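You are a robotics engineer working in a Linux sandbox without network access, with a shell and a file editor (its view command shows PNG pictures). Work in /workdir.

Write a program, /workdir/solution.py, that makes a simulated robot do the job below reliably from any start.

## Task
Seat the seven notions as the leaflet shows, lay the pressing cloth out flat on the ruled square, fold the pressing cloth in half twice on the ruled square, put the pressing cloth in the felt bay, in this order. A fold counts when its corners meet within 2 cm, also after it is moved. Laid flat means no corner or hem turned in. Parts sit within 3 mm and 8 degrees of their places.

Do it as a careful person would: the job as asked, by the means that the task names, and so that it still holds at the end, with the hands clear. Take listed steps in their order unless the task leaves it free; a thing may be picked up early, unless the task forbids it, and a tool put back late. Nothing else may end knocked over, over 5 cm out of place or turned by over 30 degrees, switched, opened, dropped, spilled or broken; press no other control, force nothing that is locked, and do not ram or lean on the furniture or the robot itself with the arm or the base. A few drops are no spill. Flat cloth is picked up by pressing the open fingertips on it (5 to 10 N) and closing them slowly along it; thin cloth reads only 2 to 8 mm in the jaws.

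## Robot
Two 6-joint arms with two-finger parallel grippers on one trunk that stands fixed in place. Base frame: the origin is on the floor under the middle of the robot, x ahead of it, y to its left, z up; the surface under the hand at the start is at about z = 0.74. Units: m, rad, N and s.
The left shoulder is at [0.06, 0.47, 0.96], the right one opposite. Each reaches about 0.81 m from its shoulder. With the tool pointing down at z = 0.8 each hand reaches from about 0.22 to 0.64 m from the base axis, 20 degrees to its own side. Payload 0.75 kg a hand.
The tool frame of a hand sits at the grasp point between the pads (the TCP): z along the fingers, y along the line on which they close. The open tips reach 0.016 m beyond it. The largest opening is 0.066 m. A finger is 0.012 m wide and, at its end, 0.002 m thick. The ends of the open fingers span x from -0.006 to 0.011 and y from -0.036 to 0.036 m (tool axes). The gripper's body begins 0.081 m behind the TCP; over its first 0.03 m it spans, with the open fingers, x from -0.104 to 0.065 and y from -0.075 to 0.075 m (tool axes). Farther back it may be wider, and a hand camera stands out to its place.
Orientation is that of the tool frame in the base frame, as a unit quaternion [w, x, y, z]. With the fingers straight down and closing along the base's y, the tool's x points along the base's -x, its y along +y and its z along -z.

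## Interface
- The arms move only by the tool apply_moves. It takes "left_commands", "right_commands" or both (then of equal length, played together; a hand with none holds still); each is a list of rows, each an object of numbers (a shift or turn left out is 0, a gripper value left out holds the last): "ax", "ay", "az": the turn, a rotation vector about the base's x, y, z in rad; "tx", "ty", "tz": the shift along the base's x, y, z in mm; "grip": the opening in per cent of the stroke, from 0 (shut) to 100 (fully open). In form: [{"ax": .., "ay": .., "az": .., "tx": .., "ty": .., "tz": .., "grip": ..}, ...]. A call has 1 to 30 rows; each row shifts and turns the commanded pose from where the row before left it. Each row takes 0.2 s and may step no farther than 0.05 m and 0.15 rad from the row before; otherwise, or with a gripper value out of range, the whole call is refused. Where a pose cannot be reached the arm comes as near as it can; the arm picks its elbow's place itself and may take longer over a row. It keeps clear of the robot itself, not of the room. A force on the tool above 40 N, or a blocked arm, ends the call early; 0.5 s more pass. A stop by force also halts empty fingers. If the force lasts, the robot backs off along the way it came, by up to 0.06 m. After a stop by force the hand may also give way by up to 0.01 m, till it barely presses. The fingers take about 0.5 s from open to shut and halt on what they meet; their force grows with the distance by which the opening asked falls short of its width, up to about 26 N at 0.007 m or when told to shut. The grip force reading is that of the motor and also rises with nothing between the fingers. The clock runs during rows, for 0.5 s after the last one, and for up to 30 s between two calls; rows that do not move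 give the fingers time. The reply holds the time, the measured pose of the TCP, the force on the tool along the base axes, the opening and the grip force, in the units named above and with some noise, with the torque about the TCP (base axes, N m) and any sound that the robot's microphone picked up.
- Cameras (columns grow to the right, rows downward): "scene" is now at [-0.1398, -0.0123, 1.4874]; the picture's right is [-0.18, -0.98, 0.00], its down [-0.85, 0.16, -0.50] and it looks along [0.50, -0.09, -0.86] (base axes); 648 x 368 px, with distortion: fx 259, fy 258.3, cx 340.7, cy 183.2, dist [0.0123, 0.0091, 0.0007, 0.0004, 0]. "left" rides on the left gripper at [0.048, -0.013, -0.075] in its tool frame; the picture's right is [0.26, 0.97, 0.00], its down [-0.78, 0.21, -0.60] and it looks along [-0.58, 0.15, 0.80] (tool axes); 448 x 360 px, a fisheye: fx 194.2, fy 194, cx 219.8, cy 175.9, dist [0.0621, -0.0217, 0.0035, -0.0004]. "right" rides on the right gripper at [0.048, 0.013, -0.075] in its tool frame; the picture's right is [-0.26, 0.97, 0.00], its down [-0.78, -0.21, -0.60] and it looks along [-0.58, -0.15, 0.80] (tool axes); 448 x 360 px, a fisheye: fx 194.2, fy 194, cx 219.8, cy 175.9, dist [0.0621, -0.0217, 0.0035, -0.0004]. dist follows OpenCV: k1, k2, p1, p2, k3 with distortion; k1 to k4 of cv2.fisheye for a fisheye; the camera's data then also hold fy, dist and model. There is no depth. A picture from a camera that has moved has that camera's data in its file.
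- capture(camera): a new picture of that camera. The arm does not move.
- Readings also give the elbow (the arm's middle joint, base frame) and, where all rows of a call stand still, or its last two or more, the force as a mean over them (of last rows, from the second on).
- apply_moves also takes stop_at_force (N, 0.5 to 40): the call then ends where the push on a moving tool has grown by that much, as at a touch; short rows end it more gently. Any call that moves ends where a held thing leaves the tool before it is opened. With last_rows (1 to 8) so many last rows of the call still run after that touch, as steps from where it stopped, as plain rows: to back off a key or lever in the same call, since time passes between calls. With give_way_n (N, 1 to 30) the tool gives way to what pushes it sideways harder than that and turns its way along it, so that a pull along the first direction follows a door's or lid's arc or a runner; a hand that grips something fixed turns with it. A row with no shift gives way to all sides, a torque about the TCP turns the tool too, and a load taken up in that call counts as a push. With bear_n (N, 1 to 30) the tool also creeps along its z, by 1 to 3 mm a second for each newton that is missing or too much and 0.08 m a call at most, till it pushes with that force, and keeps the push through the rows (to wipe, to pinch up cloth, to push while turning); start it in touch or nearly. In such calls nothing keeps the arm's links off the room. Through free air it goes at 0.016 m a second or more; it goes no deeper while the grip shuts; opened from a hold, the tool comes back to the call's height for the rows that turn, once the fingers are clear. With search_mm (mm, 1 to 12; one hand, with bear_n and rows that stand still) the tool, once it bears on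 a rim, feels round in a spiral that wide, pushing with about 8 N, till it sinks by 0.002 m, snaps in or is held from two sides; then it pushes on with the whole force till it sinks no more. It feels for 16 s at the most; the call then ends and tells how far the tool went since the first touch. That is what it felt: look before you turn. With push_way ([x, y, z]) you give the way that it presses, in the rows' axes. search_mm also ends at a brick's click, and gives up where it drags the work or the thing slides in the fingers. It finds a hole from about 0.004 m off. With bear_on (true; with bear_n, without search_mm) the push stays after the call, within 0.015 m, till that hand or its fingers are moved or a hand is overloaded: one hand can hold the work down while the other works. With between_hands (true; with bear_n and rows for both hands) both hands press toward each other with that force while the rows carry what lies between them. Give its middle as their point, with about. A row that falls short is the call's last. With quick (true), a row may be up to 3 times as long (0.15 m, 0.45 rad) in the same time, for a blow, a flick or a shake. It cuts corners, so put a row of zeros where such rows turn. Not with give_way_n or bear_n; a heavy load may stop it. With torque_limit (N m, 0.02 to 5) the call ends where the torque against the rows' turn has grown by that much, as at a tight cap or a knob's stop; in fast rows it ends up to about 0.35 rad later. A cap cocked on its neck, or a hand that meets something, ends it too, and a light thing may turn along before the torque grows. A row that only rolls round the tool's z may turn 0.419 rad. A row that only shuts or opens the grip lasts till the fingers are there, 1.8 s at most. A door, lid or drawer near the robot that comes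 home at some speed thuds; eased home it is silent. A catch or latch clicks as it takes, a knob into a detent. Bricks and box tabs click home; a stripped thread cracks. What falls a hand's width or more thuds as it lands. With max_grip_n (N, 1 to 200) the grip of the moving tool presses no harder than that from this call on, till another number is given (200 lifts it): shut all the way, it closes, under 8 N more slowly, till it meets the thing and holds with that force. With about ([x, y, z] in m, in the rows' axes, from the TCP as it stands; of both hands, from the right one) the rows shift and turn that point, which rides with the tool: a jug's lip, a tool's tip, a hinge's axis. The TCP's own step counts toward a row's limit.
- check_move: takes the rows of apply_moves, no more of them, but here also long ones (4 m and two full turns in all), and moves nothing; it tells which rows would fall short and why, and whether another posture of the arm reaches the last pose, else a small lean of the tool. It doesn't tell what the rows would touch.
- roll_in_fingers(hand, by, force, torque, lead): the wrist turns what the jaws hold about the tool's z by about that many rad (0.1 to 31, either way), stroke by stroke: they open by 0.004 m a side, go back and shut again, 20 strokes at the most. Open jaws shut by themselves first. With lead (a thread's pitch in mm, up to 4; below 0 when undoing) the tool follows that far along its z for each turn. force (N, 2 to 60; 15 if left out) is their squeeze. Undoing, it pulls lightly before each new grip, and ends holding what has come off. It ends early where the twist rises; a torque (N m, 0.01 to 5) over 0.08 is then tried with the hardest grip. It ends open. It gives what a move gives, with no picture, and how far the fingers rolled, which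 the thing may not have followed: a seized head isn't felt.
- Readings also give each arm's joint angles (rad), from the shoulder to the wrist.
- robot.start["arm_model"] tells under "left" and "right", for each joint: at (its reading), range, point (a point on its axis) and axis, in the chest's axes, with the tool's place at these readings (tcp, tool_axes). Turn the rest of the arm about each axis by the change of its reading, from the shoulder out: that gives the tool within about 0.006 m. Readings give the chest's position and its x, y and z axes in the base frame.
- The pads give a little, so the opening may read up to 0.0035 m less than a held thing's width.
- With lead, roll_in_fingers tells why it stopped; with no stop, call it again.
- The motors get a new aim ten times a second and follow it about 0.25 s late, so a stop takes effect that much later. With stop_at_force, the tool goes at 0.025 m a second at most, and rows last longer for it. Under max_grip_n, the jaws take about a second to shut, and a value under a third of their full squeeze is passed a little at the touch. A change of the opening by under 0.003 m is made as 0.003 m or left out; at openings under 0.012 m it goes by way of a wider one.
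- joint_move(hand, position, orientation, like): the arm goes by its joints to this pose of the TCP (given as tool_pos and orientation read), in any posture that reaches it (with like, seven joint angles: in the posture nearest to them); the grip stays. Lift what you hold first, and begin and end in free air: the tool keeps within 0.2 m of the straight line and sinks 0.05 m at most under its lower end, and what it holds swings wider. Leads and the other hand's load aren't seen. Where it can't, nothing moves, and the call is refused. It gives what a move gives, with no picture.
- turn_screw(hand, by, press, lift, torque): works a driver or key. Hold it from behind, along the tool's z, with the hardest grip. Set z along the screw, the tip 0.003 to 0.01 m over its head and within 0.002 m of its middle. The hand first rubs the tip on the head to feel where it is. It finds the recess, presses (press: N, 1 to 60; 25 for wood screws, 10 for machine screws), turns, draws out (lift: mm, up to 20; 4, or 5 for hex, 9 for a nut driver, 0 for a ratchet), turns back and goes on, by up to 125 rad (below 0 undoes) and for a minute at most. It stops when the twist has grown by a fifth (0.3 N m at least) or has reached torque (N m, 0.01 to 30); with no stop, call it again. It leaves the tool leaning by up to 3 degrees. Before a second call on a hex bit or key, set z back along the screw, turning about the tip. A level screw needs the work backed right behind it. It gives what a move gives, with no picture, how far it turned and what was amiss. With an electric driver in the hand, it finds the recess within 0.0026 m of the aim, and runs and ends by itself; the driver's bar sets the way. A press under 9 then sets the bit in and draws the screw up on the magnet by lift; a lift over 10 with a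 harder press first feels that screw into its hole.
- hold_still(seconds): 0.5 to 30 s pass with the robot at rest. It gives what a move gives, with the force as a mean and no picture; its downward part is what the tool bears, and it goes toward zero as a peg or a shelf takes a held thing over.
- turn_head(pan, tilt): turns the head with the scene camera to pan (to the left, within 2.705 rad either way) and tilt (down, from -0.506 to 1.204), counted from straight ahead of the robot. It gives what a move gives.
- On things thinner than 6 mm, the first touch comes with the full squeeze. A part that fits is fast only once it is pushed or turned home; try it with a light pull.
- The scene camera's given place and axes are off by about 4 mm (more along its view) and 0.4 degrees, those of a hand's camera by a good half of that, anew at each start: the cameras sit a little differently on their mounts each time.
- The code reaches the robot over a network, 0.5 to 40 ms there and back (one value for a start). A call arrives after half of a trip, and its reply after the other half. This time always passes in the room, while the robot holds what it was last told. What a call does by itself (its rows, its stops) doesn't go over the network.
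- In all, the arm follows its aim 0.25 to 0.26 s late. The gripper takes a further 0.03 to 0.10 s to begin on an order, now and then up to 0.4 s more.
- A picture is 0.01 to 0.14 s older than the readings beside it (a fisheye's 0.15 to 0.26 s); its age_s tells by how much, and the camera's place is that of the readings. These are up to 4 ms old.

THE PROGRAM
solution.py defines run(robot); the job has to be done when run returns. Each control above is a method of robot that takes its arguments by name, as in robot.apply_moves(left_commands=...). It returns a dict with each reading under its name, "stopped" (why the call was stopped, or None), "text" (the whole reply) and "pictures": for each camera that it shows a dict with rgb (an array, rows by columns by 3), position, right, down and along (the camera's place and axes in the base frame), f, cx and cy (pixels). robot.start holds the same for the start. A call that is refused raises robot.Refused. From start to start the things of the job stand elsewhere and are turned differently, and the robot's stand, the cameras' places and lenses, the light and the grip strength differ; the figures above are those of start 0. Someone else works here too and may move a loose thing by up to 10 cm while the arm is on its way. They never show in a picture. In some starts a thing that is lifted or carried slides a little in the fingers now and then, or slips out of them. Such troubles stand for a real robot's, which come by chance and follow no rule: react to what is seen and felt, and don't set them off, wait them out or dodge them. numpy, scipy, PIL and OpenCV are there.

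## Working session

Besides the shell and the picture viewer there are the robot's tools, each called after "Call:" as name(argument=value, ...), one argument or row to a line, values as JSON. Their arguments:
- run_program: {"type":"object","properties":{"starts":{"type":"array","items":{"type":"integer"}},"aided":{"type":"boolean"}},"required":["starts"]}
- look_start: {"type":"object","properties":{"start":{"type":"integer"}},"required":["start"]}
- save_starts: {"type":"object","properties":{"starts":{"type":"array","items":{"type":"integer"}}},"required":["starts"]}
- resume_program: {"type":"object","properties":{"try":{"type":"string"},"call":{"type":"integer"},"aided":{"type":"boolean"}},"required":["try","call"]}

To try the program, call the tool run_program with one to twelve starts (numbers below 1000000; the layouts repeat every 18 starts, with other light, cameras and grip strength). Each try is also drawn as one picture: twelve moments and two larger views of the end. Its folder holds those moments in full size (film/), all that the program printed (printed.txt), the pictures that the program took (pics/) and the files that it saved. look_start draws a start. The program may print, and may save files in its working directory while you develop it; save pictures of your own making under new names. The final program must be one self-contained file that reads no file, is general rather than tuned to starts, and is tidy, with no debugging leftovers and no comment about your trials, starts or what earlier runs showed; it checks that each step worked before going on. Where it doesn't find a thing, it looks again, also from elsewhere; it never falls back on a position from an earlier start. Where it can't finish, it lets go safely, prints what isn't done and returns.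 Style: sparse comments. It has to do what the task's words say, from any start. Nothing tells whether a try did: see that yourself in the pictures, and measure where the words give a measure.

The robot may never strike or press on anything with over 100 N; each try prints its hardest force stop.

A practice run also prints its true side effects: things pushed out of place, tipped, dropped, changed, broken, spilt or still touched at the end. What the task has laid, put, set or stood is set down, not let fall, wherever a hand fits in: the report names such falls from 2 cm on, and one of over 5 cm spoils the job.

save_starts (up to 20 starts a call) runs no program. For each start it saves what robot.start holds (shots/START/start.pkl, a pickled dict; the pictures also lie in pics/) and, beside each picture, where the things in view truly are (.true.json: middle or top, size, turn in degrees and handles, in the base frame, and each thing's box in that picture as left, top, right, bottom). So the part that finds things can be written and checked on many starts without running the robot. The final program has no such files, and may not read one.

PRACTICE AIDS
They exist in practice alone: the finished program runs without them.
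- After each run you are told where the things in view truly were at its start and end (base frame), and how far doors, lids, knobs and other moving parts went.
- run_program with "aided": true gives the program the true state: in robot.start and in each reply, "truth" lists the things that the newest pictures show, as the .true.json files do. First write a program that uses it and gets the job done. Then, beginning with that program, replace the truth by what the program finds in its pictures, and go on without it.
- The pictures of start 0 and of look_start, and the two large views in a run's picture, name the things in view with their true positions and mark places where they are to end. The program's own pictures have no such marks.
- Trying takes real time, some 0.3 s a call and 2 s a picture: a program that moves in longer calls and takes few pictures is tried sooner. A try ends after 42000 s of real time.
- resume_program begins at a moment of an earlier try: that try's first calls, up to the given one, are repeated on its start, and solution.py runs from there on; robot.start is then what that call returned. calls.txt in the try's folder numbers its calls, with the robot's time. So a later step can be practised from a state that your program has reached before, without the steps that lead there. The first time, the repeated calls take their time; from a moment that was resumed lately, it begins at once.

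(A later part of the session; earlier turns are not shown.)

Call:
resume_program(
  try="016_start3",
  call=66,
  aided=true,
)

```text
start 3: the program ran to its end; ended at 195 s after 41 calls; force stops 0; side effects: none; picture: runs/017_start3/film.png
truly, at the start (base frame, m): blue cotton reel middle [0.334, 0.115, 0.764], turned -46.0 degrees; red cotton reel middle [0.315, 0.236, 0.764], turned -20.0 degrees; black cotton reel middle [0.345, 0.179, 0.764], turned -22.0 degrees; tailors thimble middle [0.392, 0.263, 0.755], turned -48.0 degrees; round tape measure middle [0.455, 0.065, 0.751], turned -150.0 degrees; little pincushion middle [0.266, 0.125, 0.763], turned 104.0 degrees; chalk pen middle [0.252, 0.062, 0.776], turned -48.0 degrees; pressing cloth middle [0.52, 0.241, 0.756], its own corners [[0.473, 0.346, 0.741], [0.46, 0.2, 0.74], [0.578, 0.187, 0.741], [0.589, 0.336, 0.741]], 30% lying open; ruled square top [0.4, -0.18, 0.74], turned -90.0 degrees; felt bay top [0.475, -0.515, 0.748], turned -90.0 degrees; pink notions tray middle [0.312, 0.165, 0.746], turned -90.0 degrees; leaflet middle [0.701, -0.163, 0.873], turned -93.0 degrees; wooden fitting tray middle [0.41, -0.515, 0.758], turned -90.0 degrees
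truly, at the end (base frame, m): blue cotton reel middle [0.334, 0.115, 0.764], turned -46.0 degrees; red cotton reel middle [0.315, 0.236, 0.764], turned -20.0 degrees; black cotton reel middle [0.345, 0.179, 0.764], turned -22.0 degrees; tailors thimble middle [0.392, 0.263, 0.755], turned -48.0 degrees; round tape measure middle [0.433, 0.043, 0.751], turned -173.0 degrees; little pincushion middle [0.266, 0.125, 0.763], turned 104.0 degrees; chalk pen middle [0.252, 0.062, 0.776], turned -48.0 degrees; pressing cloth middle [0.345, -0.301, 0.75], its own corners [[0.258, -0.347, 0.741], [0.298, -0.243, 0.74], [0.317, -0.363, 0.761], [0.543, -0.313, 0.741]], 43% lying open; ruled square top [0.4, -0.18, 0.74], turned -90.0 degrees; felt bay top [0.475, -0.515, 0.748], turned -90.0 degrees; wooden fitting tray middle [0.41, -0.515, 0.758], turned -90.0 degrees; pink notions tray middle [0.312, 0.165, 0.746], turned -90.0 degrees
[((0, 0), np.float64(0.37), array([ 47., 182.])), ((0, 1), np.float64(0.42), array([163., -40.]))]
   [call 12 stop] stopped in row 11 (left hand): the held thing left the tool; the commanded pose is now the measured one []
took True 1
== call 23 t 162.0 took
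27 hang [[-152, -190, 31], [-148, -62, 1], [-174, -142, 45], [-162, -145, 309]] 0.17 1.052 [0.0153, 0.0017]
29 mid [[-166, -193, 2], [-145, -56, 1], [-186, -141, 17], [-160, -145, 280]] 0.17 1.023 [0.0153, 0.0017]
31 mid [[-148, -188, 1], [-145, -56, 1], [-148, -156, 27], [-81, -145, 231]] 0.23 0.974 [0.0153, 0.0017]
33 mid [[-148, -189, 1], [-144, -56, 1], [-143, -174, 32], [9, -146, 146]] 0.35 0.889 [0.0153, 0.002]
35 mid [[-148, -173, 1], [-116, -66, 0], [-95, -186, 18], [119, -147, 31]] 0.42 0.774 [0.0153, 0.002]
37 mid [[-142, -167, 1], [-102, -63, 0], [-80, -183, 19], [135, -146, 9]] 0.42 0.775 [0.0153, 0.002]
41 laid [[-142, -167, 1], [-102, -63, 0], [-83, -183, 21], [143, -133, 1]] 0.43 0.775 [0.0296, 0.0299]
== call 41 t 195.1 laid
```

```bash
cd /workdir && python3 - <<'E'
s=open('src/g_cloth.py').read()
a=s.index('    heights = np.r_[0.005'); b=s.index('def survey')
s=s[:a]+'''    rig.play({arm: [pose.shifted(UP * z) for z in (0.005, 0.002, 0, 0, 0)] for arm, pose in poses.items()},
             loads=np.array([0, 0, 0, 3.5, 6.5]))
    if not rig.grip(dict.fromkeys(poses, 0.0), 8):
        rig.grip(dict.fromkeys(poses, 0.0), 4)
    rig.move({arm: arm.pose.shifted(UP * lift) for arm in poses}, 0.008)
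    return all(holds_cloth(arm) for arm in poses)


'''+s[b:]
s=s.replace("0.0007 < arm.width < 0.02","0.0007 < arm.width < 0.012")
open('src/g_cloth.py','w').write(s)
E
./x.sh e11.py 016_start3
```

```text
(no output)
```

Call:
resume_program(
  try="016_start3",
  call=66,
  aided=true,
)

```text
start 3: the program ran to its end; ended at 172 s after 25 calls; force stops 0; side effects: none; picture: runs/018_start3/film.png
truly, at the start (base frame, m): blue cotton reel middle [0.334, 0.115, 0.764], turned -46.0 degrees; red cotton reel middle [0.315, 0.236, 0.764], turned -20.0 degrees; black cotton reel middle [0.345, 0.179, 0.764], turned -22.0 degrees; tailors thimble middle [0.392, 0.263, 0.755], turned -48.0 degrees; round tape measure middle [0.455, 0.065, 0.751], turned -150.0 degrees; little pincushion middle [0.266, 0.125, 0.763], turned 104.0 degrees; chalk pen middle [0.252, 0.062, 0.776], turned -48.0 degrees; pressing cloth middle [0.52, 0.241, 0.756], its own corners [[0.473, 0.346, 0.741], [0.46, 0.2, 0.74], [0.578, 0.187, 0.741], [0.589, 0.336, 0.741]], 30% lying open; ruled square top [0.4, -0.18, 0.74], turned -90.0 degrees; felt bay top [0.475, -0.515, 0.748], turned -90.0 degrees; pink notions tray middle [0.312, 0.165, 0.746], turned -90.0 degrees; leaflet middle [0.701, -0.163, 0.873], turned -93.0 degrees; wooden fitting tray middle [0.41, -0.515, 0.758], turned -90.0 degrees
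truly, at the end (base frame, m): blue cotton reel middle [0.334, 0.115, 0.764], turned -46.0 degrees; red cotton reel middle [0.315, 0.236, 0.764], turned -20.0 degrees; black cotton reel middle [0.345, 0.179, 0.764], turned -22.0 degrees; tailors thimble middle [0.392, 0.263, 0.755], turned -48.0 degrees; round tape measure middle [0.433, 0.043, 0.751], turned -173.0 degrees; little pincushion middle [0.266, 0.125, 0.763], turned 104.0 degrees; chalk pen middle [0.252, 0.062, 0.776], turned -48.0 degrees; pressing cloth middle [0.417, -0.192, 0.749], its own corners [[0.446, 0.007, 0.743], [0.405, -0.185, 0.741], [0.318, -0.311, 0.746], [0.545, -0.215, 0.742]], 51% lying open; ruled square top [0.4, -0.18, 0.74], turned -90.0 degrees; felt bay top [0.475, -0.515, 0.748], turned -90.0 degrees; wooden fitting tray middle [0.41, -0.515, 0.758], turned -90.0 degrees; pink notions tray middle [0.312, 0.165, 0.746], turned -90.0 degrees
[((0, 0), np.float64(0.35), array([ 48., 182.])), ((0, 1), np.float64(0.42), array([164., -40.]))]
took False 1
== call 22 t 164.3 took
25 laid [[46, 187, 3], [5, -5, 1], [-82, -131, 6], [145, -35, 2]] 0.51 0.773 [0.0303, 0.0299]
== call 25 t 171.5 laid
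```

```bash
cd /workdir && cat runs/018*/calls.txt | tail -26 | tr '\n' ';'; python3 cs.py 018
```

```text
66 122.4 s capture;67 122.4 s capture;68 123.5 s hold_still;69 123.5 s capture;70 128.5 s apply_moves;71 129.5 s hold_still;72 129.5 s capture;73 131.6 s apply_moves;74 132.3 s apply_moves;75 133.1 s apply_moves;76 134.7 s apply_moves;77 141.8 s apply_moves;78 143.7 s apply_moves;79 147.7 s apply_moves;80 148.8 s hold_still;81 148.8 s capture;82 150.9 s apply_moves;83 151.6 s apply_moves;84 152.4 s apply_moves;85 153.1 s apply_moves;86 154.7 s apply_moves;87 162.4 s apply_moves;88 164.3 s apply_moves;89 166.1 s apply_moves;90 171.5 s apply_moves;91 171.6 s capture;
```

View /workdir/view/a.png

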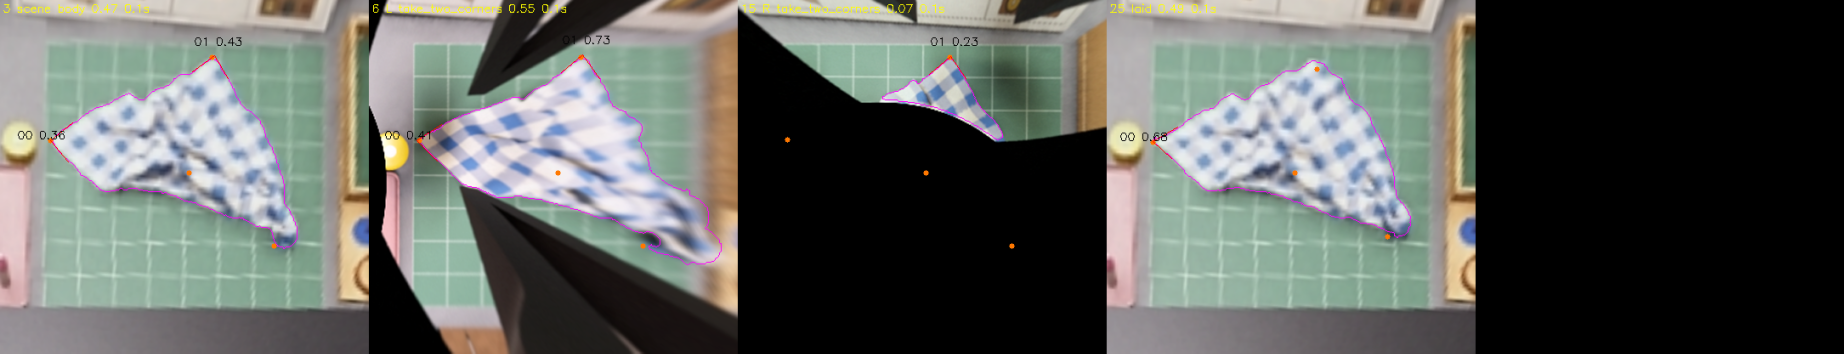

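```bash
cd /workdir && cat >> common.py <<'E'
_pinch=pinch; PICS=True
def pinch(rig,poses,*a,**k):
    r=_pinch(rig,poses,*a,**k)
    for arm,pose in poses.items():
        y,l=yaw_and_lean(pose.R)
        print(SPY.n,'pinch',arm.name,(1e3*rig.mat.local(pose([0,0,TIP]))).round(),'yaw',round(np.degrees(y)),'lean',round(np.degrees(length(l))),'drift',(1e3*(arm.pose.p-pose.p)).round(),'w',arm.width,r)
        if PICS: keep(arm.name[0].upper()+' pinched',rig.look(arm))
    return r
E
./x.sh e11.py 016_start3
```

```text
(no output)
```

Call:
resume_program(
  try="016_start3",
  call=66,
  aided=true,
)

```text
start 3: the program ran to its end; ended at 176 s after 32 calls; force stops 0; side effects: none; picture: runs/019_start3/film.png
truly, at the start (base frame, m): blue cotton reel middle [0.334, 0.115, 0.764], turned -46.0 degrees; red cotton reel middle [0.315, 0.236, 0.764], turned -20.0 degrees; black cotton reel middle [0.345, 0.179, 0.764], turned -22.0 degrees; tailors thimble middle [0.392, 0.263, 0.755], turned -48.0 degrees; round tape measure middle [0.455, 0.065, 0.751], turned -150.0 degrees; little pincushion middle [0.266, 0.125, 0.763], turned 104.0 degrees; chalk pen middle [0.252, 0.062, 0.776], turned -48.0 degrees; pressing cloth middle [0.52, 0.241, 0.756], its own corners [[0.473, 0.346, 0.741], [0.46, 0.2, 0.74], [0.578, 0.187, 0.741], [0.589, 0.336, 0.741]], 30% lying open; ruled square top [0.4, -0.18, 0.74], turned -90.0 degrees; felt bay top [0.475, -0.515, 0.748], turned -90.0 degrees; pink notions tray middle [0.312, 0.165, 0.746], turned -90.0 degrees; leaflet middle [0.701, -0.163, 0.873], turned -93.0 degrees; wooden fitting tray middle [0.41, -0.515, 0.758], turned -90.0 degrees
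truly, at the end (base frame, m): blue cotton reel middle [0.334, 0.115, 0.764], turned -46.0 degrees; red cotton reel middle [0.315, 0.236, 0.764], turned -20.0 degrees; black cotton reel middle [0.345, 0.179, 0.764], turned -22.0 degrees; tailors thimble middle [0.392, 0.263, 0.755], turned -48.0 degrees; round tape measure middle [0.433, 0.043, 0.751], turned -173.0 degrees; little pincushion middle [0.266, 0.125, 0.763], turned 104.0 degrees; chalk pen middle [0.252, 0.062, 0.776], turned -48.0 degrees; pressing cloth middle [0.416, -0.193, 0.749], its own corners [[0.448, 0.006, 0.742], [0.405, -0.186, 0.741], [0.317, -0.311, 0.747], [0.567, -0.218, 0.741]], 52% lying open; ruled square top [0.4, -0.18, 0.74], turned -90.0 degrees; felt bay top [0.475, -0.515, 0.748], turned -90.0 degrees; wooden fitting tray middle [0.41, -0.515, 0.758], turned -90.0 degrees; pink notions tray middle [0.312, 0.165, 0.746], turned -90.0 degrees
[((0, 0), np.float64(0.35), array([ 48., 182.])), ((0, 1), np.float64(0.42), array([164., -40.]))]
   [call 12 stop] stopped in row 7 (left hand): the held thing left the tool; the commanded pose is now the measured one []
14 pinch left [ 46. 168.   2.] yaw -96 lean 15 drift [ 5. -7. 36.] w 0.0017 True
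27 pinch right [147. -36.   2.] yaw -7 lean 23 drift [ 0.  2. 20.] w 0.0 False
took False 1
== call 29 t 167.1 took
32 laid [[48, 186, 2], [5, -6, 1], [-83, -131, 7], [167, -38, 1]] 0.52 0.773 [0.0296, 0.0299]
== call 32 t 175.5 laid
```

```bash
cd /workdir && python3 cs.py 019
```

```text
(no output)
```

View /workdir/view/a.png

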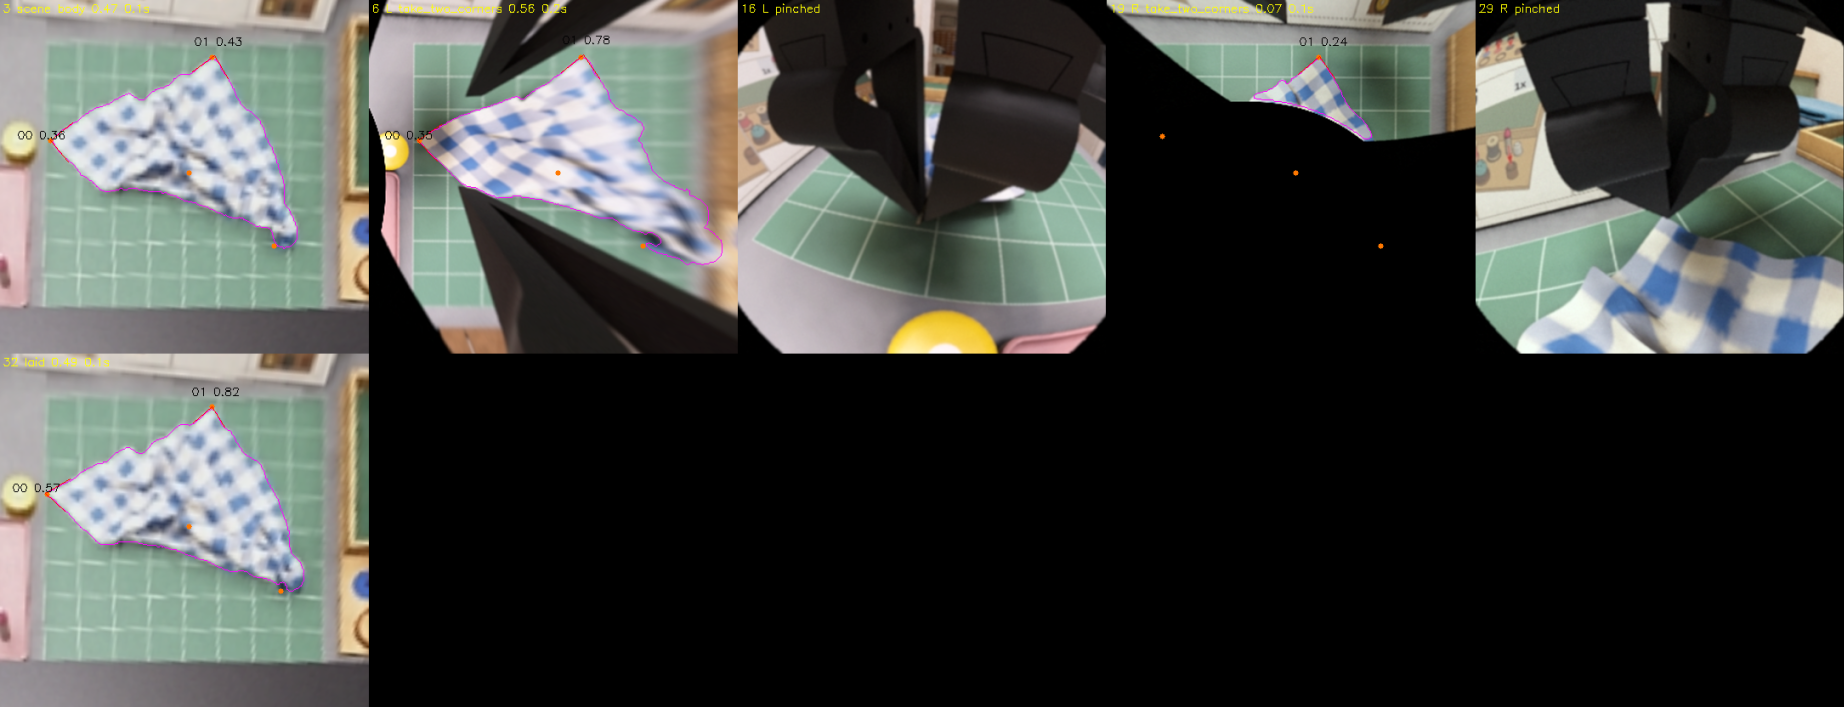

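```bash
cd /workdir && cat > e12.py <<'E'
def body(robot):
    rig,L,R=resume(robot)
    C=survey(rig).corners()
    for arm,c,d,w,F in ((R,C[1],0.016,0.04,6.5),(L,C[0],0.016,0.04,6.5)):
        pose=corner_pose(arm,c,surroundings(rig)); hover(rig,{arm:pose}); c=corner_near(rig,arm,c.p); pose=corner_pose(arm,c,surroundings(rig))
        rig.move({arm:[pose.shifted(UP*0.03),pose.shifted(UP*0.008)]},0.02,{arm:w}); rig.settle({arm:pose.shifted(UP*0.008)},0.0015,4)
        rig.play({arm:[pose.shifted(UP*z) for z in (0.005,0.002,0,0,0)]},loads=np.array([0,0,0,0.5,1])*F)
        for x in (0.04,0.03,0.022,0.014,0.008,0.0):
            rig.grip({arm:x}); keep(f'{x}',rig.look(arm)); print(arm.name,x,arm.width,(1e3*(arm.pose.p-pose.p)).round(1),np.degrees(pose.twist_to(arm.pose)[3:]).round(1),arm.force,rig.reply[arm.name+'_grip_force'])
        rig.move({arm:arm.pose.shifted(UP*0.02)},0.008); keep('lift',rig.look(arm)); print(arm.width)
        rig.let_go([arm],0.03); rig.park(arm)
E
./x.sh e12.py 016_start3; cat > fs.py <<'E'
from dev import *
V=[v for r in sys.argv[1].split(',') for v in views(r) if v.fisheye and not hasattr(v,'sure')]
if len(sys.argv)>3: V=eval('V['+sys.argv[3]+']')
show('a',montage([label(big(upright(v)[150:310,130:330],1.4),f'{v.call} {v.tag}') for v in V],int(sys.argv[2]),1.0))
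E
```

```text
(no output)
```

Call:
resume_program(
  try="016_start3",
  call=66,
  aided=true,
)

```text
start 3: the program ran to its end; ended at 195 s after 66 calls; force stops 0; side effects: none; picture: runs/020_start3/film.png
truly, at the start (base frame, m): blue cotton reel middle [0.334, 0.115, 0.764], turned -46.0 degrees; red cotton reel middle [0.315, 0.236, 0.764], turned -20.0 degrees; black cotton reel middle [0.345, 0.179, 0.764], turned -22.0 degrees; tailors thimble middle [0.392, 0.263, 0.755], turned -48.0 degrees; round tape measure middle [0.455, 0.065, 0.751], turned -150.0 degrees; little pincushion middle [0.266, 0.125, 0.763], turned 104.0 degrees; chalk pen middle [0.252, 0.062, 0.776], turned -48.0 degrees; pressing cloth middle [0.52, 0.241, 0.756], its own corners [[0.473, 0.346, 0.741], [0.46, 0.2, 0.74], [0.578, 0.187, 0.741], [0.589, 0.336, 0.741]], 30% lying open; ruled square top [0.4, -0.18, 0.74], turned -90.0 degrees; felt bay top [0.475, -0.515, 0.748], turned -90.0 degrees; pink notions tray middle [0.312, 0.165, 0.746], turned -90.0 degrees; leaflet middle [0.701, -0.163, 0.873], turned -93.0 degrees; wooden fitting tray middle [0.41, -0.515, 0.758], turned -90.0 degrees
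truly, at the end (base frame, m): blue cotton reel middle [0.334, 0.115, 0.764], turned -46.0 degrees; red cotton reel middle [0.315, 0.236, 0.764], turned -20.0 degrees; black cotton reel middle [0.345, 0.179, 0.764], turned -22.0 degrees; tailors thimble middle [0.392, 0.263, 0.755], turned -48.0 degrees; round tape measure middle [0.433, 0.043, 0.751], turned -173.0 degrees; little pincushion middle [0.266, 0.125, 0.763], turned 104.0 degrees; chalk pen middle [0.252, 0.062, 0.776], turned -48.0 degrees; pressing cloth middle [0.417, -0.193, 0.749], its own corners [[0.448, 0.004, 0.743], [0.406, -0.186, 0.741], [0.32, -0.313, 0.747], [0.566, -0.215, 0.741]], 52% lying open; ruled square top [0.4, -0.18, 0.74], turned -90.0 degrees; felt bay top [0.475, -0.515, 0.748], turned -90.0 degrees; wooden fitting tray middle [0.41, -0.515, 0.758], turned -90.0 degrees; pink notions tray middle [0.312, 0.165, 0.746], turned -90.0 degrees
right 0.04 0.0398 [-0.2 -0.8  1.7] [-0.3 -0.2  0.1] [-6.  -5.4 13.2] 0.0
right 0.03 0.0306 [0.1 2.2 1.6] [ 0.2 -0.3  0.2] [ 0.5 -0.9  9.3] 0.0
right 0.022 0.0207 [0.  3.9 1.5] [ 0.3 -0.4  0.2] [-0.9  0.2 11.7] 0.9
right 0.014 0.0139 [-0.3  4.7  1.4] [ 0.4 -0.5  0.3] [-0.7 -0.2 11.1] 0.9
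right 0.008 0.0075 [-0.5  4.1  1.4] [ 0.1 -0.4  0.4] [ 1.1  0.7 11.7] 0.8
right 0.0 0.0 [-0.5  4.3  1.6] [ 0.  -0.5  0.5] [ 2.1  1.8 10.5] 9.3
0.0
left 0.04 0.0401 [1.5 2.3 0.6] [ 0.1 -0.1  0.7] [-9.4 10.5  6.5] 0.5
left 0.03 0.0309 [2.3 2.9 0.8] [-0.  -0.2  0.7] [-2.5  2.5  7.2] 2.0
left 0.022 0.0228 [2.7 3.1 0.8] [-0.  -0.2  0.8] [ 5.9 -7.   7.7] 3.6
left 0.014 0.015 [3.  3.1 0.7] [-0.  -0.2  0.8] [-1.   1.   7.9] 2.5
   [call 56 stop] stopped in row 1 (left hand): the held thing left the tool; the commanded pose is now the measured one []
left 0.008 0.0085 [1.2 3.1 0.8] [0.  0.1 0.7] [-9.  11.6  0.7] 0.1
left 0.0 0.0017 [2.3 2.6 1.3] [-0.1 -0.1  0.8] [-0.7  0.2  0.5] 33.3
0.0017
```

```bash
cd /workdir && python3 fs.py 020 7
```

```text
(no output)
```

View /workdir/view/a.png

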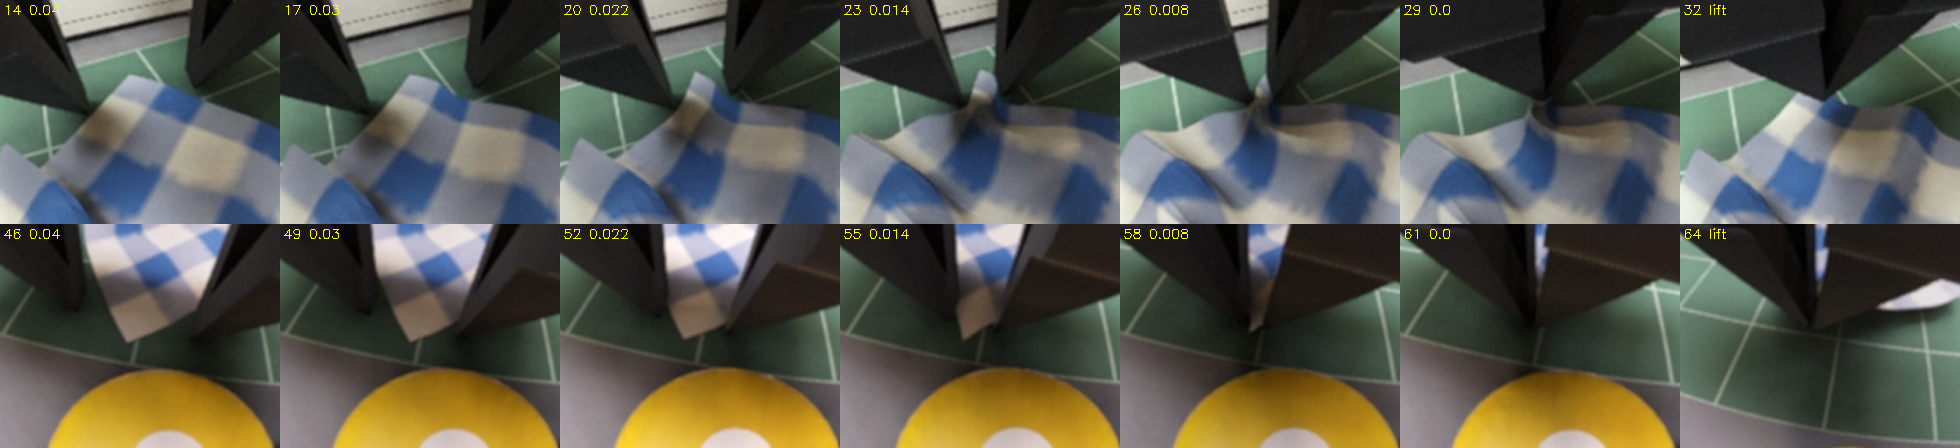

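```bash
cd /workdir && cat > e13.py <<'E'
def body(robot):
    global PICS; PICS=False
    rig,L,R=resume(robot)
    C=survey(rig).corners(); S=surroundings(rig)
    for arm,c in ((R,C[1]),(L,C[0])):
        for d,w in [(0.022,0.05),(0.022,0.036),(0.027,0.058),(0.019,0.046)]*2:
            pose=corner_pose(arm,c,S); hover(rig,{arm:pose}); c2=corner_near(rig,arm,c.p,0.04)
            if c2 is None: print('lost'); break
            c=c2
            pose=pinch_pose(arm,at_height(c.p+d*c.inward,TABLE),bearing(c.inward),w,S)
            print(d,w,round(c.misfit,2),end=' '); pinch(rig,{arm:pose},w,0.035); keep(f'{d} {w}',rig.look(arm))
            rig.go(arm,pose.shifted(UP*0.003-0.003*c.inward),0.01,within=0.003); rig.let_go([arm],0.04,1)
        rig.park(arm)
E
./x.sh e13.py 016_start3
```

```text
(no output)
```

Call:
resume_program(
  try="016_start3",
  call=66,
  aided=true,
)

```text
start 3: the program ran to its end; ended at 193 s after 42 calls; force stops 0; side effects: none; picture: runs/021_start3/film.png
truly, at the start (base frame, m): blue cotton reel middle [0.334, 0.115, 0.764], turned -46.0 degrees; red cotton reel middle [0.315, 0.236, 0.764], turned -20.0 degrees; black cotton reel middle [0.345, 0.179, 0.764], turned -22.0 degrees; tailors thimble middle [0.392, 0.263, 0.755], turned -48.0 degrees; round tape measure middle [0.455, 0.065, 0.751], turned -150.0 degrees; little pincushion middle [0.266, 0.125, 0.763], turned 104.0 degrees; chalk pen middle [0.252, 0.062, 0.776], turned -48.0 degrees; pressing cloth middle [0.52, 0.241, 0.756], its own corners [[0.473, 0.346, 0.741], [0.46, 0.2, 0.74], [0.578, 0.187, 0.741], [0.589, 0.336, 0.741]], 30% lying open; ruled square top [0.4, -0.18, 0.74], turned -90.0 degrees; felt bay top [0.475, -0.515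, 0.748], turned -90.0 degrees; pink notions tray middle [0.312, 0.165, 0.746], turned -90.0 degrees; leaflet middle [0.701, -0.163, 0.873], turned -93.0 degrees; wooden fitting tray middle [0.41, -0.515, 0.758], turned -90.0 degrees
truly, at the end (base frame, m): blue cotton reel middle [0.334, 0.115, 0.764], turned -46.0 degrees; red cotton reel middle [0.315, 0.236, 0.764], turned -20.0 degrees; black cotton reel middle [0.345, 0.179, 0.764], turned -22.0 degrees; tailors thimble middle [0.392, 0.263, 0.755], turned -48.0 degrees; round tape measure middle [0.433, 0.043, 0.751], turned -173.0 degrees; little pincushion middle [0.266, 0.125, 0.763], turned 104.0 degrees; chalk pen middle [0.252, 0.062, 0.776], turned -48.0 degrees; pressing cloth middle [0.422, -0.191, 0.748], its own corners [[0.443, 0.012, 0.751], [0.408, -0.186, 0.741], [0.338, -0.323, 0.747], [0.568, -0.221, 0.741]], 56% lying open; ruled square top [0.4, -0.18, 0.74], turned -90.0 degrees; felt bay top [0.475, -0.515, 0.748], turned -90.0 degrees; wooden fitting tray middle [0.41, -0.515, 0.758], turned -90.0 degrees; pink notions tray middle [0.312, 0.165, 0.746], turned -90.0 degrees
0.022 0.05 0.25    [call 11 stop] stopped in row 7 (right hand): the held thing left the tool; the commanded pose is now the measured one []
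13 pinch right [142. -35.   2.] yaw -7 lean 23 drift [ 8.  4. 46.] w 0.002 True
lost
0.022 0.05 0.41    [call 30 stop] stopped in row 4 (left hand): the held thing left the tool; the commanded pose is now the measured one []
32 pinch left [ 44. 163.   2.] yaw -94 lean 15 drift [ 6. -7. 49.] w 0.0017 True
lost
```

```bash
cd /workdir; python3 - <<'E'
from dev import *
V=[v for v in views('021') if v.fisheye]
show('a',montage([label(big(upright(v)[170:350,130:330],1.2),f'{v.call} {v.tag[:11]}') for v in V],8,1.0))
E
```

```text
(no output)
```

View /workdir/view/a.png

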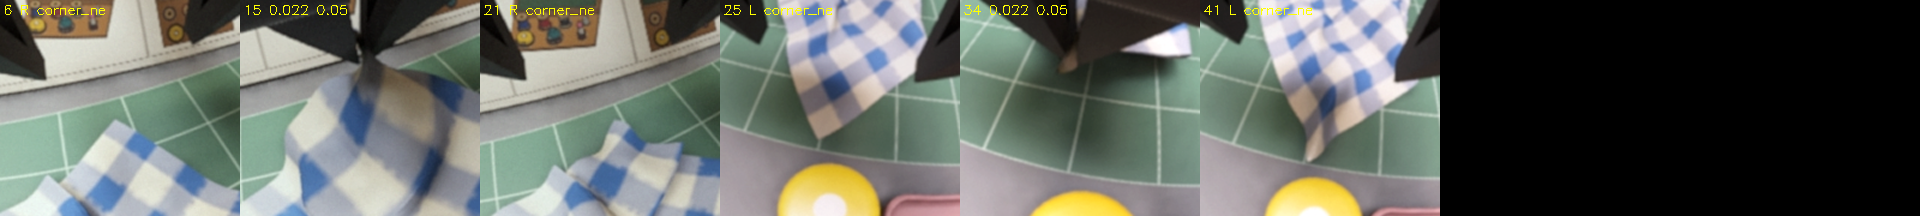

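```bash
cd /workdir && ls && cat src/a_geometry.py
```

```text
build.py
common.py
cs.py
dev.py
devhook.py
e.py
e1.py
e10.py
e11.py
e12.py
e13.py
e2.py
e3.py
e4.py
e5.py
e6.py
e7.py
e8.py
e9.py
fs.py
geo.py
kin.py
matfit.py
mont.py
pics
plot.py
pnp0.pkl
pnp5.pkl
runs
sheet.py
shots
solution.py
src
start0
t_cloth.py
t_finger.py
view
x.sh
"""Seats the notions in the fitting tray, then spreads, folds and stows the pressing cloth."""
import copy
import itertools

import cv2
import numpy as np
from scipy import ndimage, optimize
from scipy.spatial.transform import Rotation

TABLE = 0.74
UP = np.array([0.0, 0.0, 1.0])
DOWN = np.diag([-1.0, 1.0, -1.0])


class Failed(Exception):
    pass


def unit(v):
    v = np.asarray(v, float)
    return v / (np.linalg.norm(v, axis=-1, keepdims=True) + 1e-12)


def length(v):
    return np.linalg.norm(v, axis=-1)


def turn(rotvec):
    return cv2.Rodrigues(np.asarray(rotvec, float))[0]


def turn_between(a, b):
    return Rotation.from_matrix(b @ a.T).as_rotvec()


def heading(angle):
    return np.stack([np.cos(angle), np.sin(angle), np.zeros_like(angle)], -1)


def bearing(v):
    return np.arctan2(v[1], v[0])


def wrap(angle, period=2 * np.pi):
    return (angle + period / 2) % period - period / 2


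def at_height(p, z):
    return np.array([p[0], p[1], z])


class Pose:
    def __init__(self, p, R):
        self.p, self.R = np.array(p, float), np.array(R, float)

    def __call__(self, local):
        return np.asarray(local, float) @ self.R.T + self.p

    def local(self, world):
        return (np.asarray(world, float) - self.p) @ self.R

    def __mul__(self, other):
        return Pose(self(other.p), self.R @ other.R)

    def inverse(self):
        return Pose(-self.p @ self.R, self.R.T)

    def nudged(self, twist):
        return Pose(self.p + twist[:3], turn(twist[3:]) @ self.R)

    def shifted(self, shift):
        return Pose(self.p + shift, self.R)

    def twist_to(self, other):
        return np.r_[other.p - self.p, turn_between(self.R, other.R)]


def flat_pose(x, y, yaw, z=TABLE):
    return Pose([x, y, z], turn(UP * yaw))


class Solid:
    """A block whose upright edges are rounded, up to being a cylinder."""

    def __init__(self, pose, low, high, rounding=0.0):
        self.pose = pose * Pose(np.add(low, high) / 2, np.eye(3))
        self.half, self.rounding = np.subtract(high, low) / 2, rounding

    def gap(self, points):
        def outside(d):
            return length(np.maximum(d, 0)) + np.minimum(d.max(-1), 0)

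        d = np.abs(self.pose.local(points)) - self.half
        return outside(np.stack([outside(d[..., :2] + self.rounding) - self.rounding, d[..., 2]], -1)).min()


def post(foot, radius, height):
    return Solid(Pose(foot, np.eye(3)), [-radius, -radius, -0.05], [radius, radius, height], radius)


def lattice(*axes):
    return np.array(list(itertools.product(*axes)), float)


class View:
    """One picture with its lens and the camera's pose."""

    def __init__(self, picture, gains=1.0):
        self.rgb = (np.asarray(picture["rgb"])[..., :3] * gains).astype(np.float32)
        u, _, v = np.linalg.svd(np.array([picture["right"], picture["down"], picture["along"]], float).T)
        self.pose = Pose(picture["position"], u @ v)
        self.focal = np.array([picture["f"], picture["fy"]], float)
        self.centre = np.array([picture["cx"], picture["cy"]], float)
        self.dist = np.array(picture["dist"], float)
        self.fisheye = picture["model"] == "fisheye"

    def placed(self, pose):
        view = copy.copy(self)
        view.pose = pose
        return view

    def pixel(self, q):
        x, y, z, k = q[..., 0], q[..., 1], q[..., 2], self.dist
        if self.fisheye:
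            r = np.hypot(x, y) + 1e-12
            t = np.arctan2(r, z)
            s = t * t
            d = t * (1 + s * (k[0] + s * (k[1] + s * (k[2] + s * k[3])))) / r
            u, v = x * d, y * d
        else:
            z = np.maximum(z, 0.02)
            x, y = x / z, y / z
            s = x * x + y * y
            d = 1 + s * (k[0] + s * (k[1] + s * k[4]))
            u = x * d + 2 * k[2] * x * y + k[3] * (s + 2 * x * x)
            v = y * d + k[2] * (s + 2 * y * y) + 2 * k[3] * x * y
        return np.stack([u, v], -1) * self.focal + self.centre

    def project(self, points):
        return self.pixel(self.pose.local(points))

    def ray(self, uv):
        m, k = (np.asarray(uv, float) - self.centre) / self.focal, self.dist
        if self.fisheye:
            d = length(m) + 1e-12
            t = d
            for _ in range(8):
                s = t * t
                t = d / (1 + s * (k[0] + s * (k[1] + s * (k[2] + s * k[3]))))
            q = np.concatenate([m * (np.sin(t) / d)[..., None], np.cos(t)[..., None]], -1)
        else:
            q = np.concatenate([m, np.ones(m.shape[:-1] + (1,))], -1)
            for _ in range(6):
                q[..., :2] -= (self.pixel(q) - uv) / self.focal
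        return unit(q) @ self.pose.R.T

    def on_level(self, uv, z):
        ray = self.ray(uv)
        return self.pose.p + ray * ((z - self.pose.p[2]) / ray[..., 2])[..., None]


def sample(image, uv):
    flat = np.asarray(uv, np.float32).reshape(-1, 2)
    width = 1024
    padded = np.zeros((-(-len(flat) // width) * width, 2), np.float32)
    padded[:len(flat)] = flat
    values = cv2.remap(image, padded.reshape(-1, width, 2), None, cv2.INTER_LINEAR)
    return values.reshape((-1,) + image.shape[2:])[:len(flat)].reshape(np.shape(uv)[:-1] + image.shape[2:])


def blur(image, sigma):
    return cv2.GaussianBlur(np.asarray(image, np.float32), (0, 0), sigma)


def disc(radius):
    return cv2.getStructuringElement(cv2.MORPH_ELLIPSE, (2 * radius + 1, 2 * radius + 1))


class Plan:
    """A level raster seen from above: rows run along x, columns along y."""

    def __init__(self, xs, ys, cell, z=TABLE):
        self.origin, self.cell, self.z = np.array([xs[0], ys[0]]), cell, z
        x, y = np.meshgrid(np.arange(xs[0], xs[1], cell), np.arange(ys[0], ys[1], cell), indexing="ij")
        self.points = np.stack([x, y, np.full_like(x, z)], -1)

    def draw(self, view, image=None):
        return sample(view.rgb if image is None else image, view.project(self.points))

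    def index(self, points):
        return ((np.asarray(points)[..., :2] - self.origin) / self.cell)[..., ::-1]

    def point(self, index):
        xy = np.asarray(index, float)[..., ::-1] * self.cell + self.origin
        return np.concatenate([xy, np.full(xy.shape[:-1] + (1,), self.z)], -1)


def segment(a, b, count):
    a, b = np.array(a, float), np.array(b, float)
    points = a + (b - a) * ((np.arange(count) + 0.5) / count)[:, None]
    return points, np.tile(unit(b - a), (count, 1))


def circle(centre, radius, count):
    angles = (np.arange(count) + 0.5) * 2 * np.pi / count
    return np.array(centre, float) + radius * heading(angles), heading(angles + np.pi / 2)


def joined(curves):
    return tuple(np.concatenate(part) for part in zip(*curves))


class Fit:
    """Moves a model's curves onto the peaks of a response that is searched across them.

    curves(x) gives pixels and pixels a little farther along; response(uv) rates profiles,
    which run to the right of the curves as the picture shows them.
    """

    def __init__(self, curves, response, spread, spans, start=None, least=0.04, noise=0.3):
        prior = np.diag(1 / np.square(spread))
        self.x = np.zeros(len(spread)) if start is None else np.array(start, float)
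        self.info = prior * 0
        for span in spans:
            uv, ahead = curves(self.x)
            normal = unit(ahead - uv)[:, ::-1] * [-1, 1]
            steps = np.arange(-span - 3, span + 3.01, 0.5)
            offset, self.strength = self.peaks(response(uv[:, None] + normal[:, None] * steps[:, None]), steps, span)
            found = self.strength > least
            aim = (uv * normal).sum(1) + offset
            for _ in range(3):
                miss = (curves(self.x)[0] * normal).sum(1) - aim
                slope = np.stack([((curves(self.x + 1e-5 * e)[0] * normal).sum(1) - aim - miss) / 1e-5
                                  for e in np.eye(len(spread))], 1)
                weight = found / (1 + (miss / max(0.5, span / 4)) ** 2) ** (1 if span > 3 else 2) / noise ** 2
                self.info = slope.T @ (slope * weight[:, None])
                self.x = self.x - np.linalg.solve(self.info + prior, slope.T @ (weight * miss) + prior @ self.x)
        self.miss = np.where(found, (curves(self.x)[0] * normal).sum(1) - aim, np.inf)
        self.good = np.abs(self.miss) < 0.8
        self.sigma = np.sqrt(np.diag(np.linalg.inv(self.info + prior)))

    @staticmethod
    def peaks(profiles, steps, span):
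        left, mid, right, steps = profiles[:, :-2], profiles[:, 1:-1], profiles[:, 2:], steps[1:-1]
        rating = np.where((mid >= left) & (mid >= right) & (np.abs(steps) <= span), mid, 0)
        best = (np.arange(len(mid)), np.argmax(rating * np.exp(-0.5 * (steps / span) ** 2), 1))
        bend = np.minimum(left[best] - 2 * mid[best] + right[best], -1e-9)
        return steps[best[1]] + np.clip(0.25 * (left[best] - right[best]) / bend, -0.5, 0.5), rating[best]


def rise(profiles):
    return 4 * ndimage.gaussian_filter1d(profiles, 2.0, axis=1, order=1, mode="nearest")


def descend(misses, x, step=0.1, rounds=8):
    """Damped least squares over unknowns of about unit size."""
    miss, damping = misses(x), 0.01
    for _ in range(rounds):
        slope = np.stack([(misses(x + step * e) - miss) / step for e in np.eye(len(x))], 1)
        for _ in range(4):
            trial = x - np.linalg.solve(slope.T @ slope + damping * np.eye(len(x)), slope.T @ miss)
            after = misses(trial)
            if after @ after < miss @ miss:
                x, miss, damping = trial, after, damping / 3
                break
            damping *= 6
        else:
            break
    return x, miss @ miss
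```

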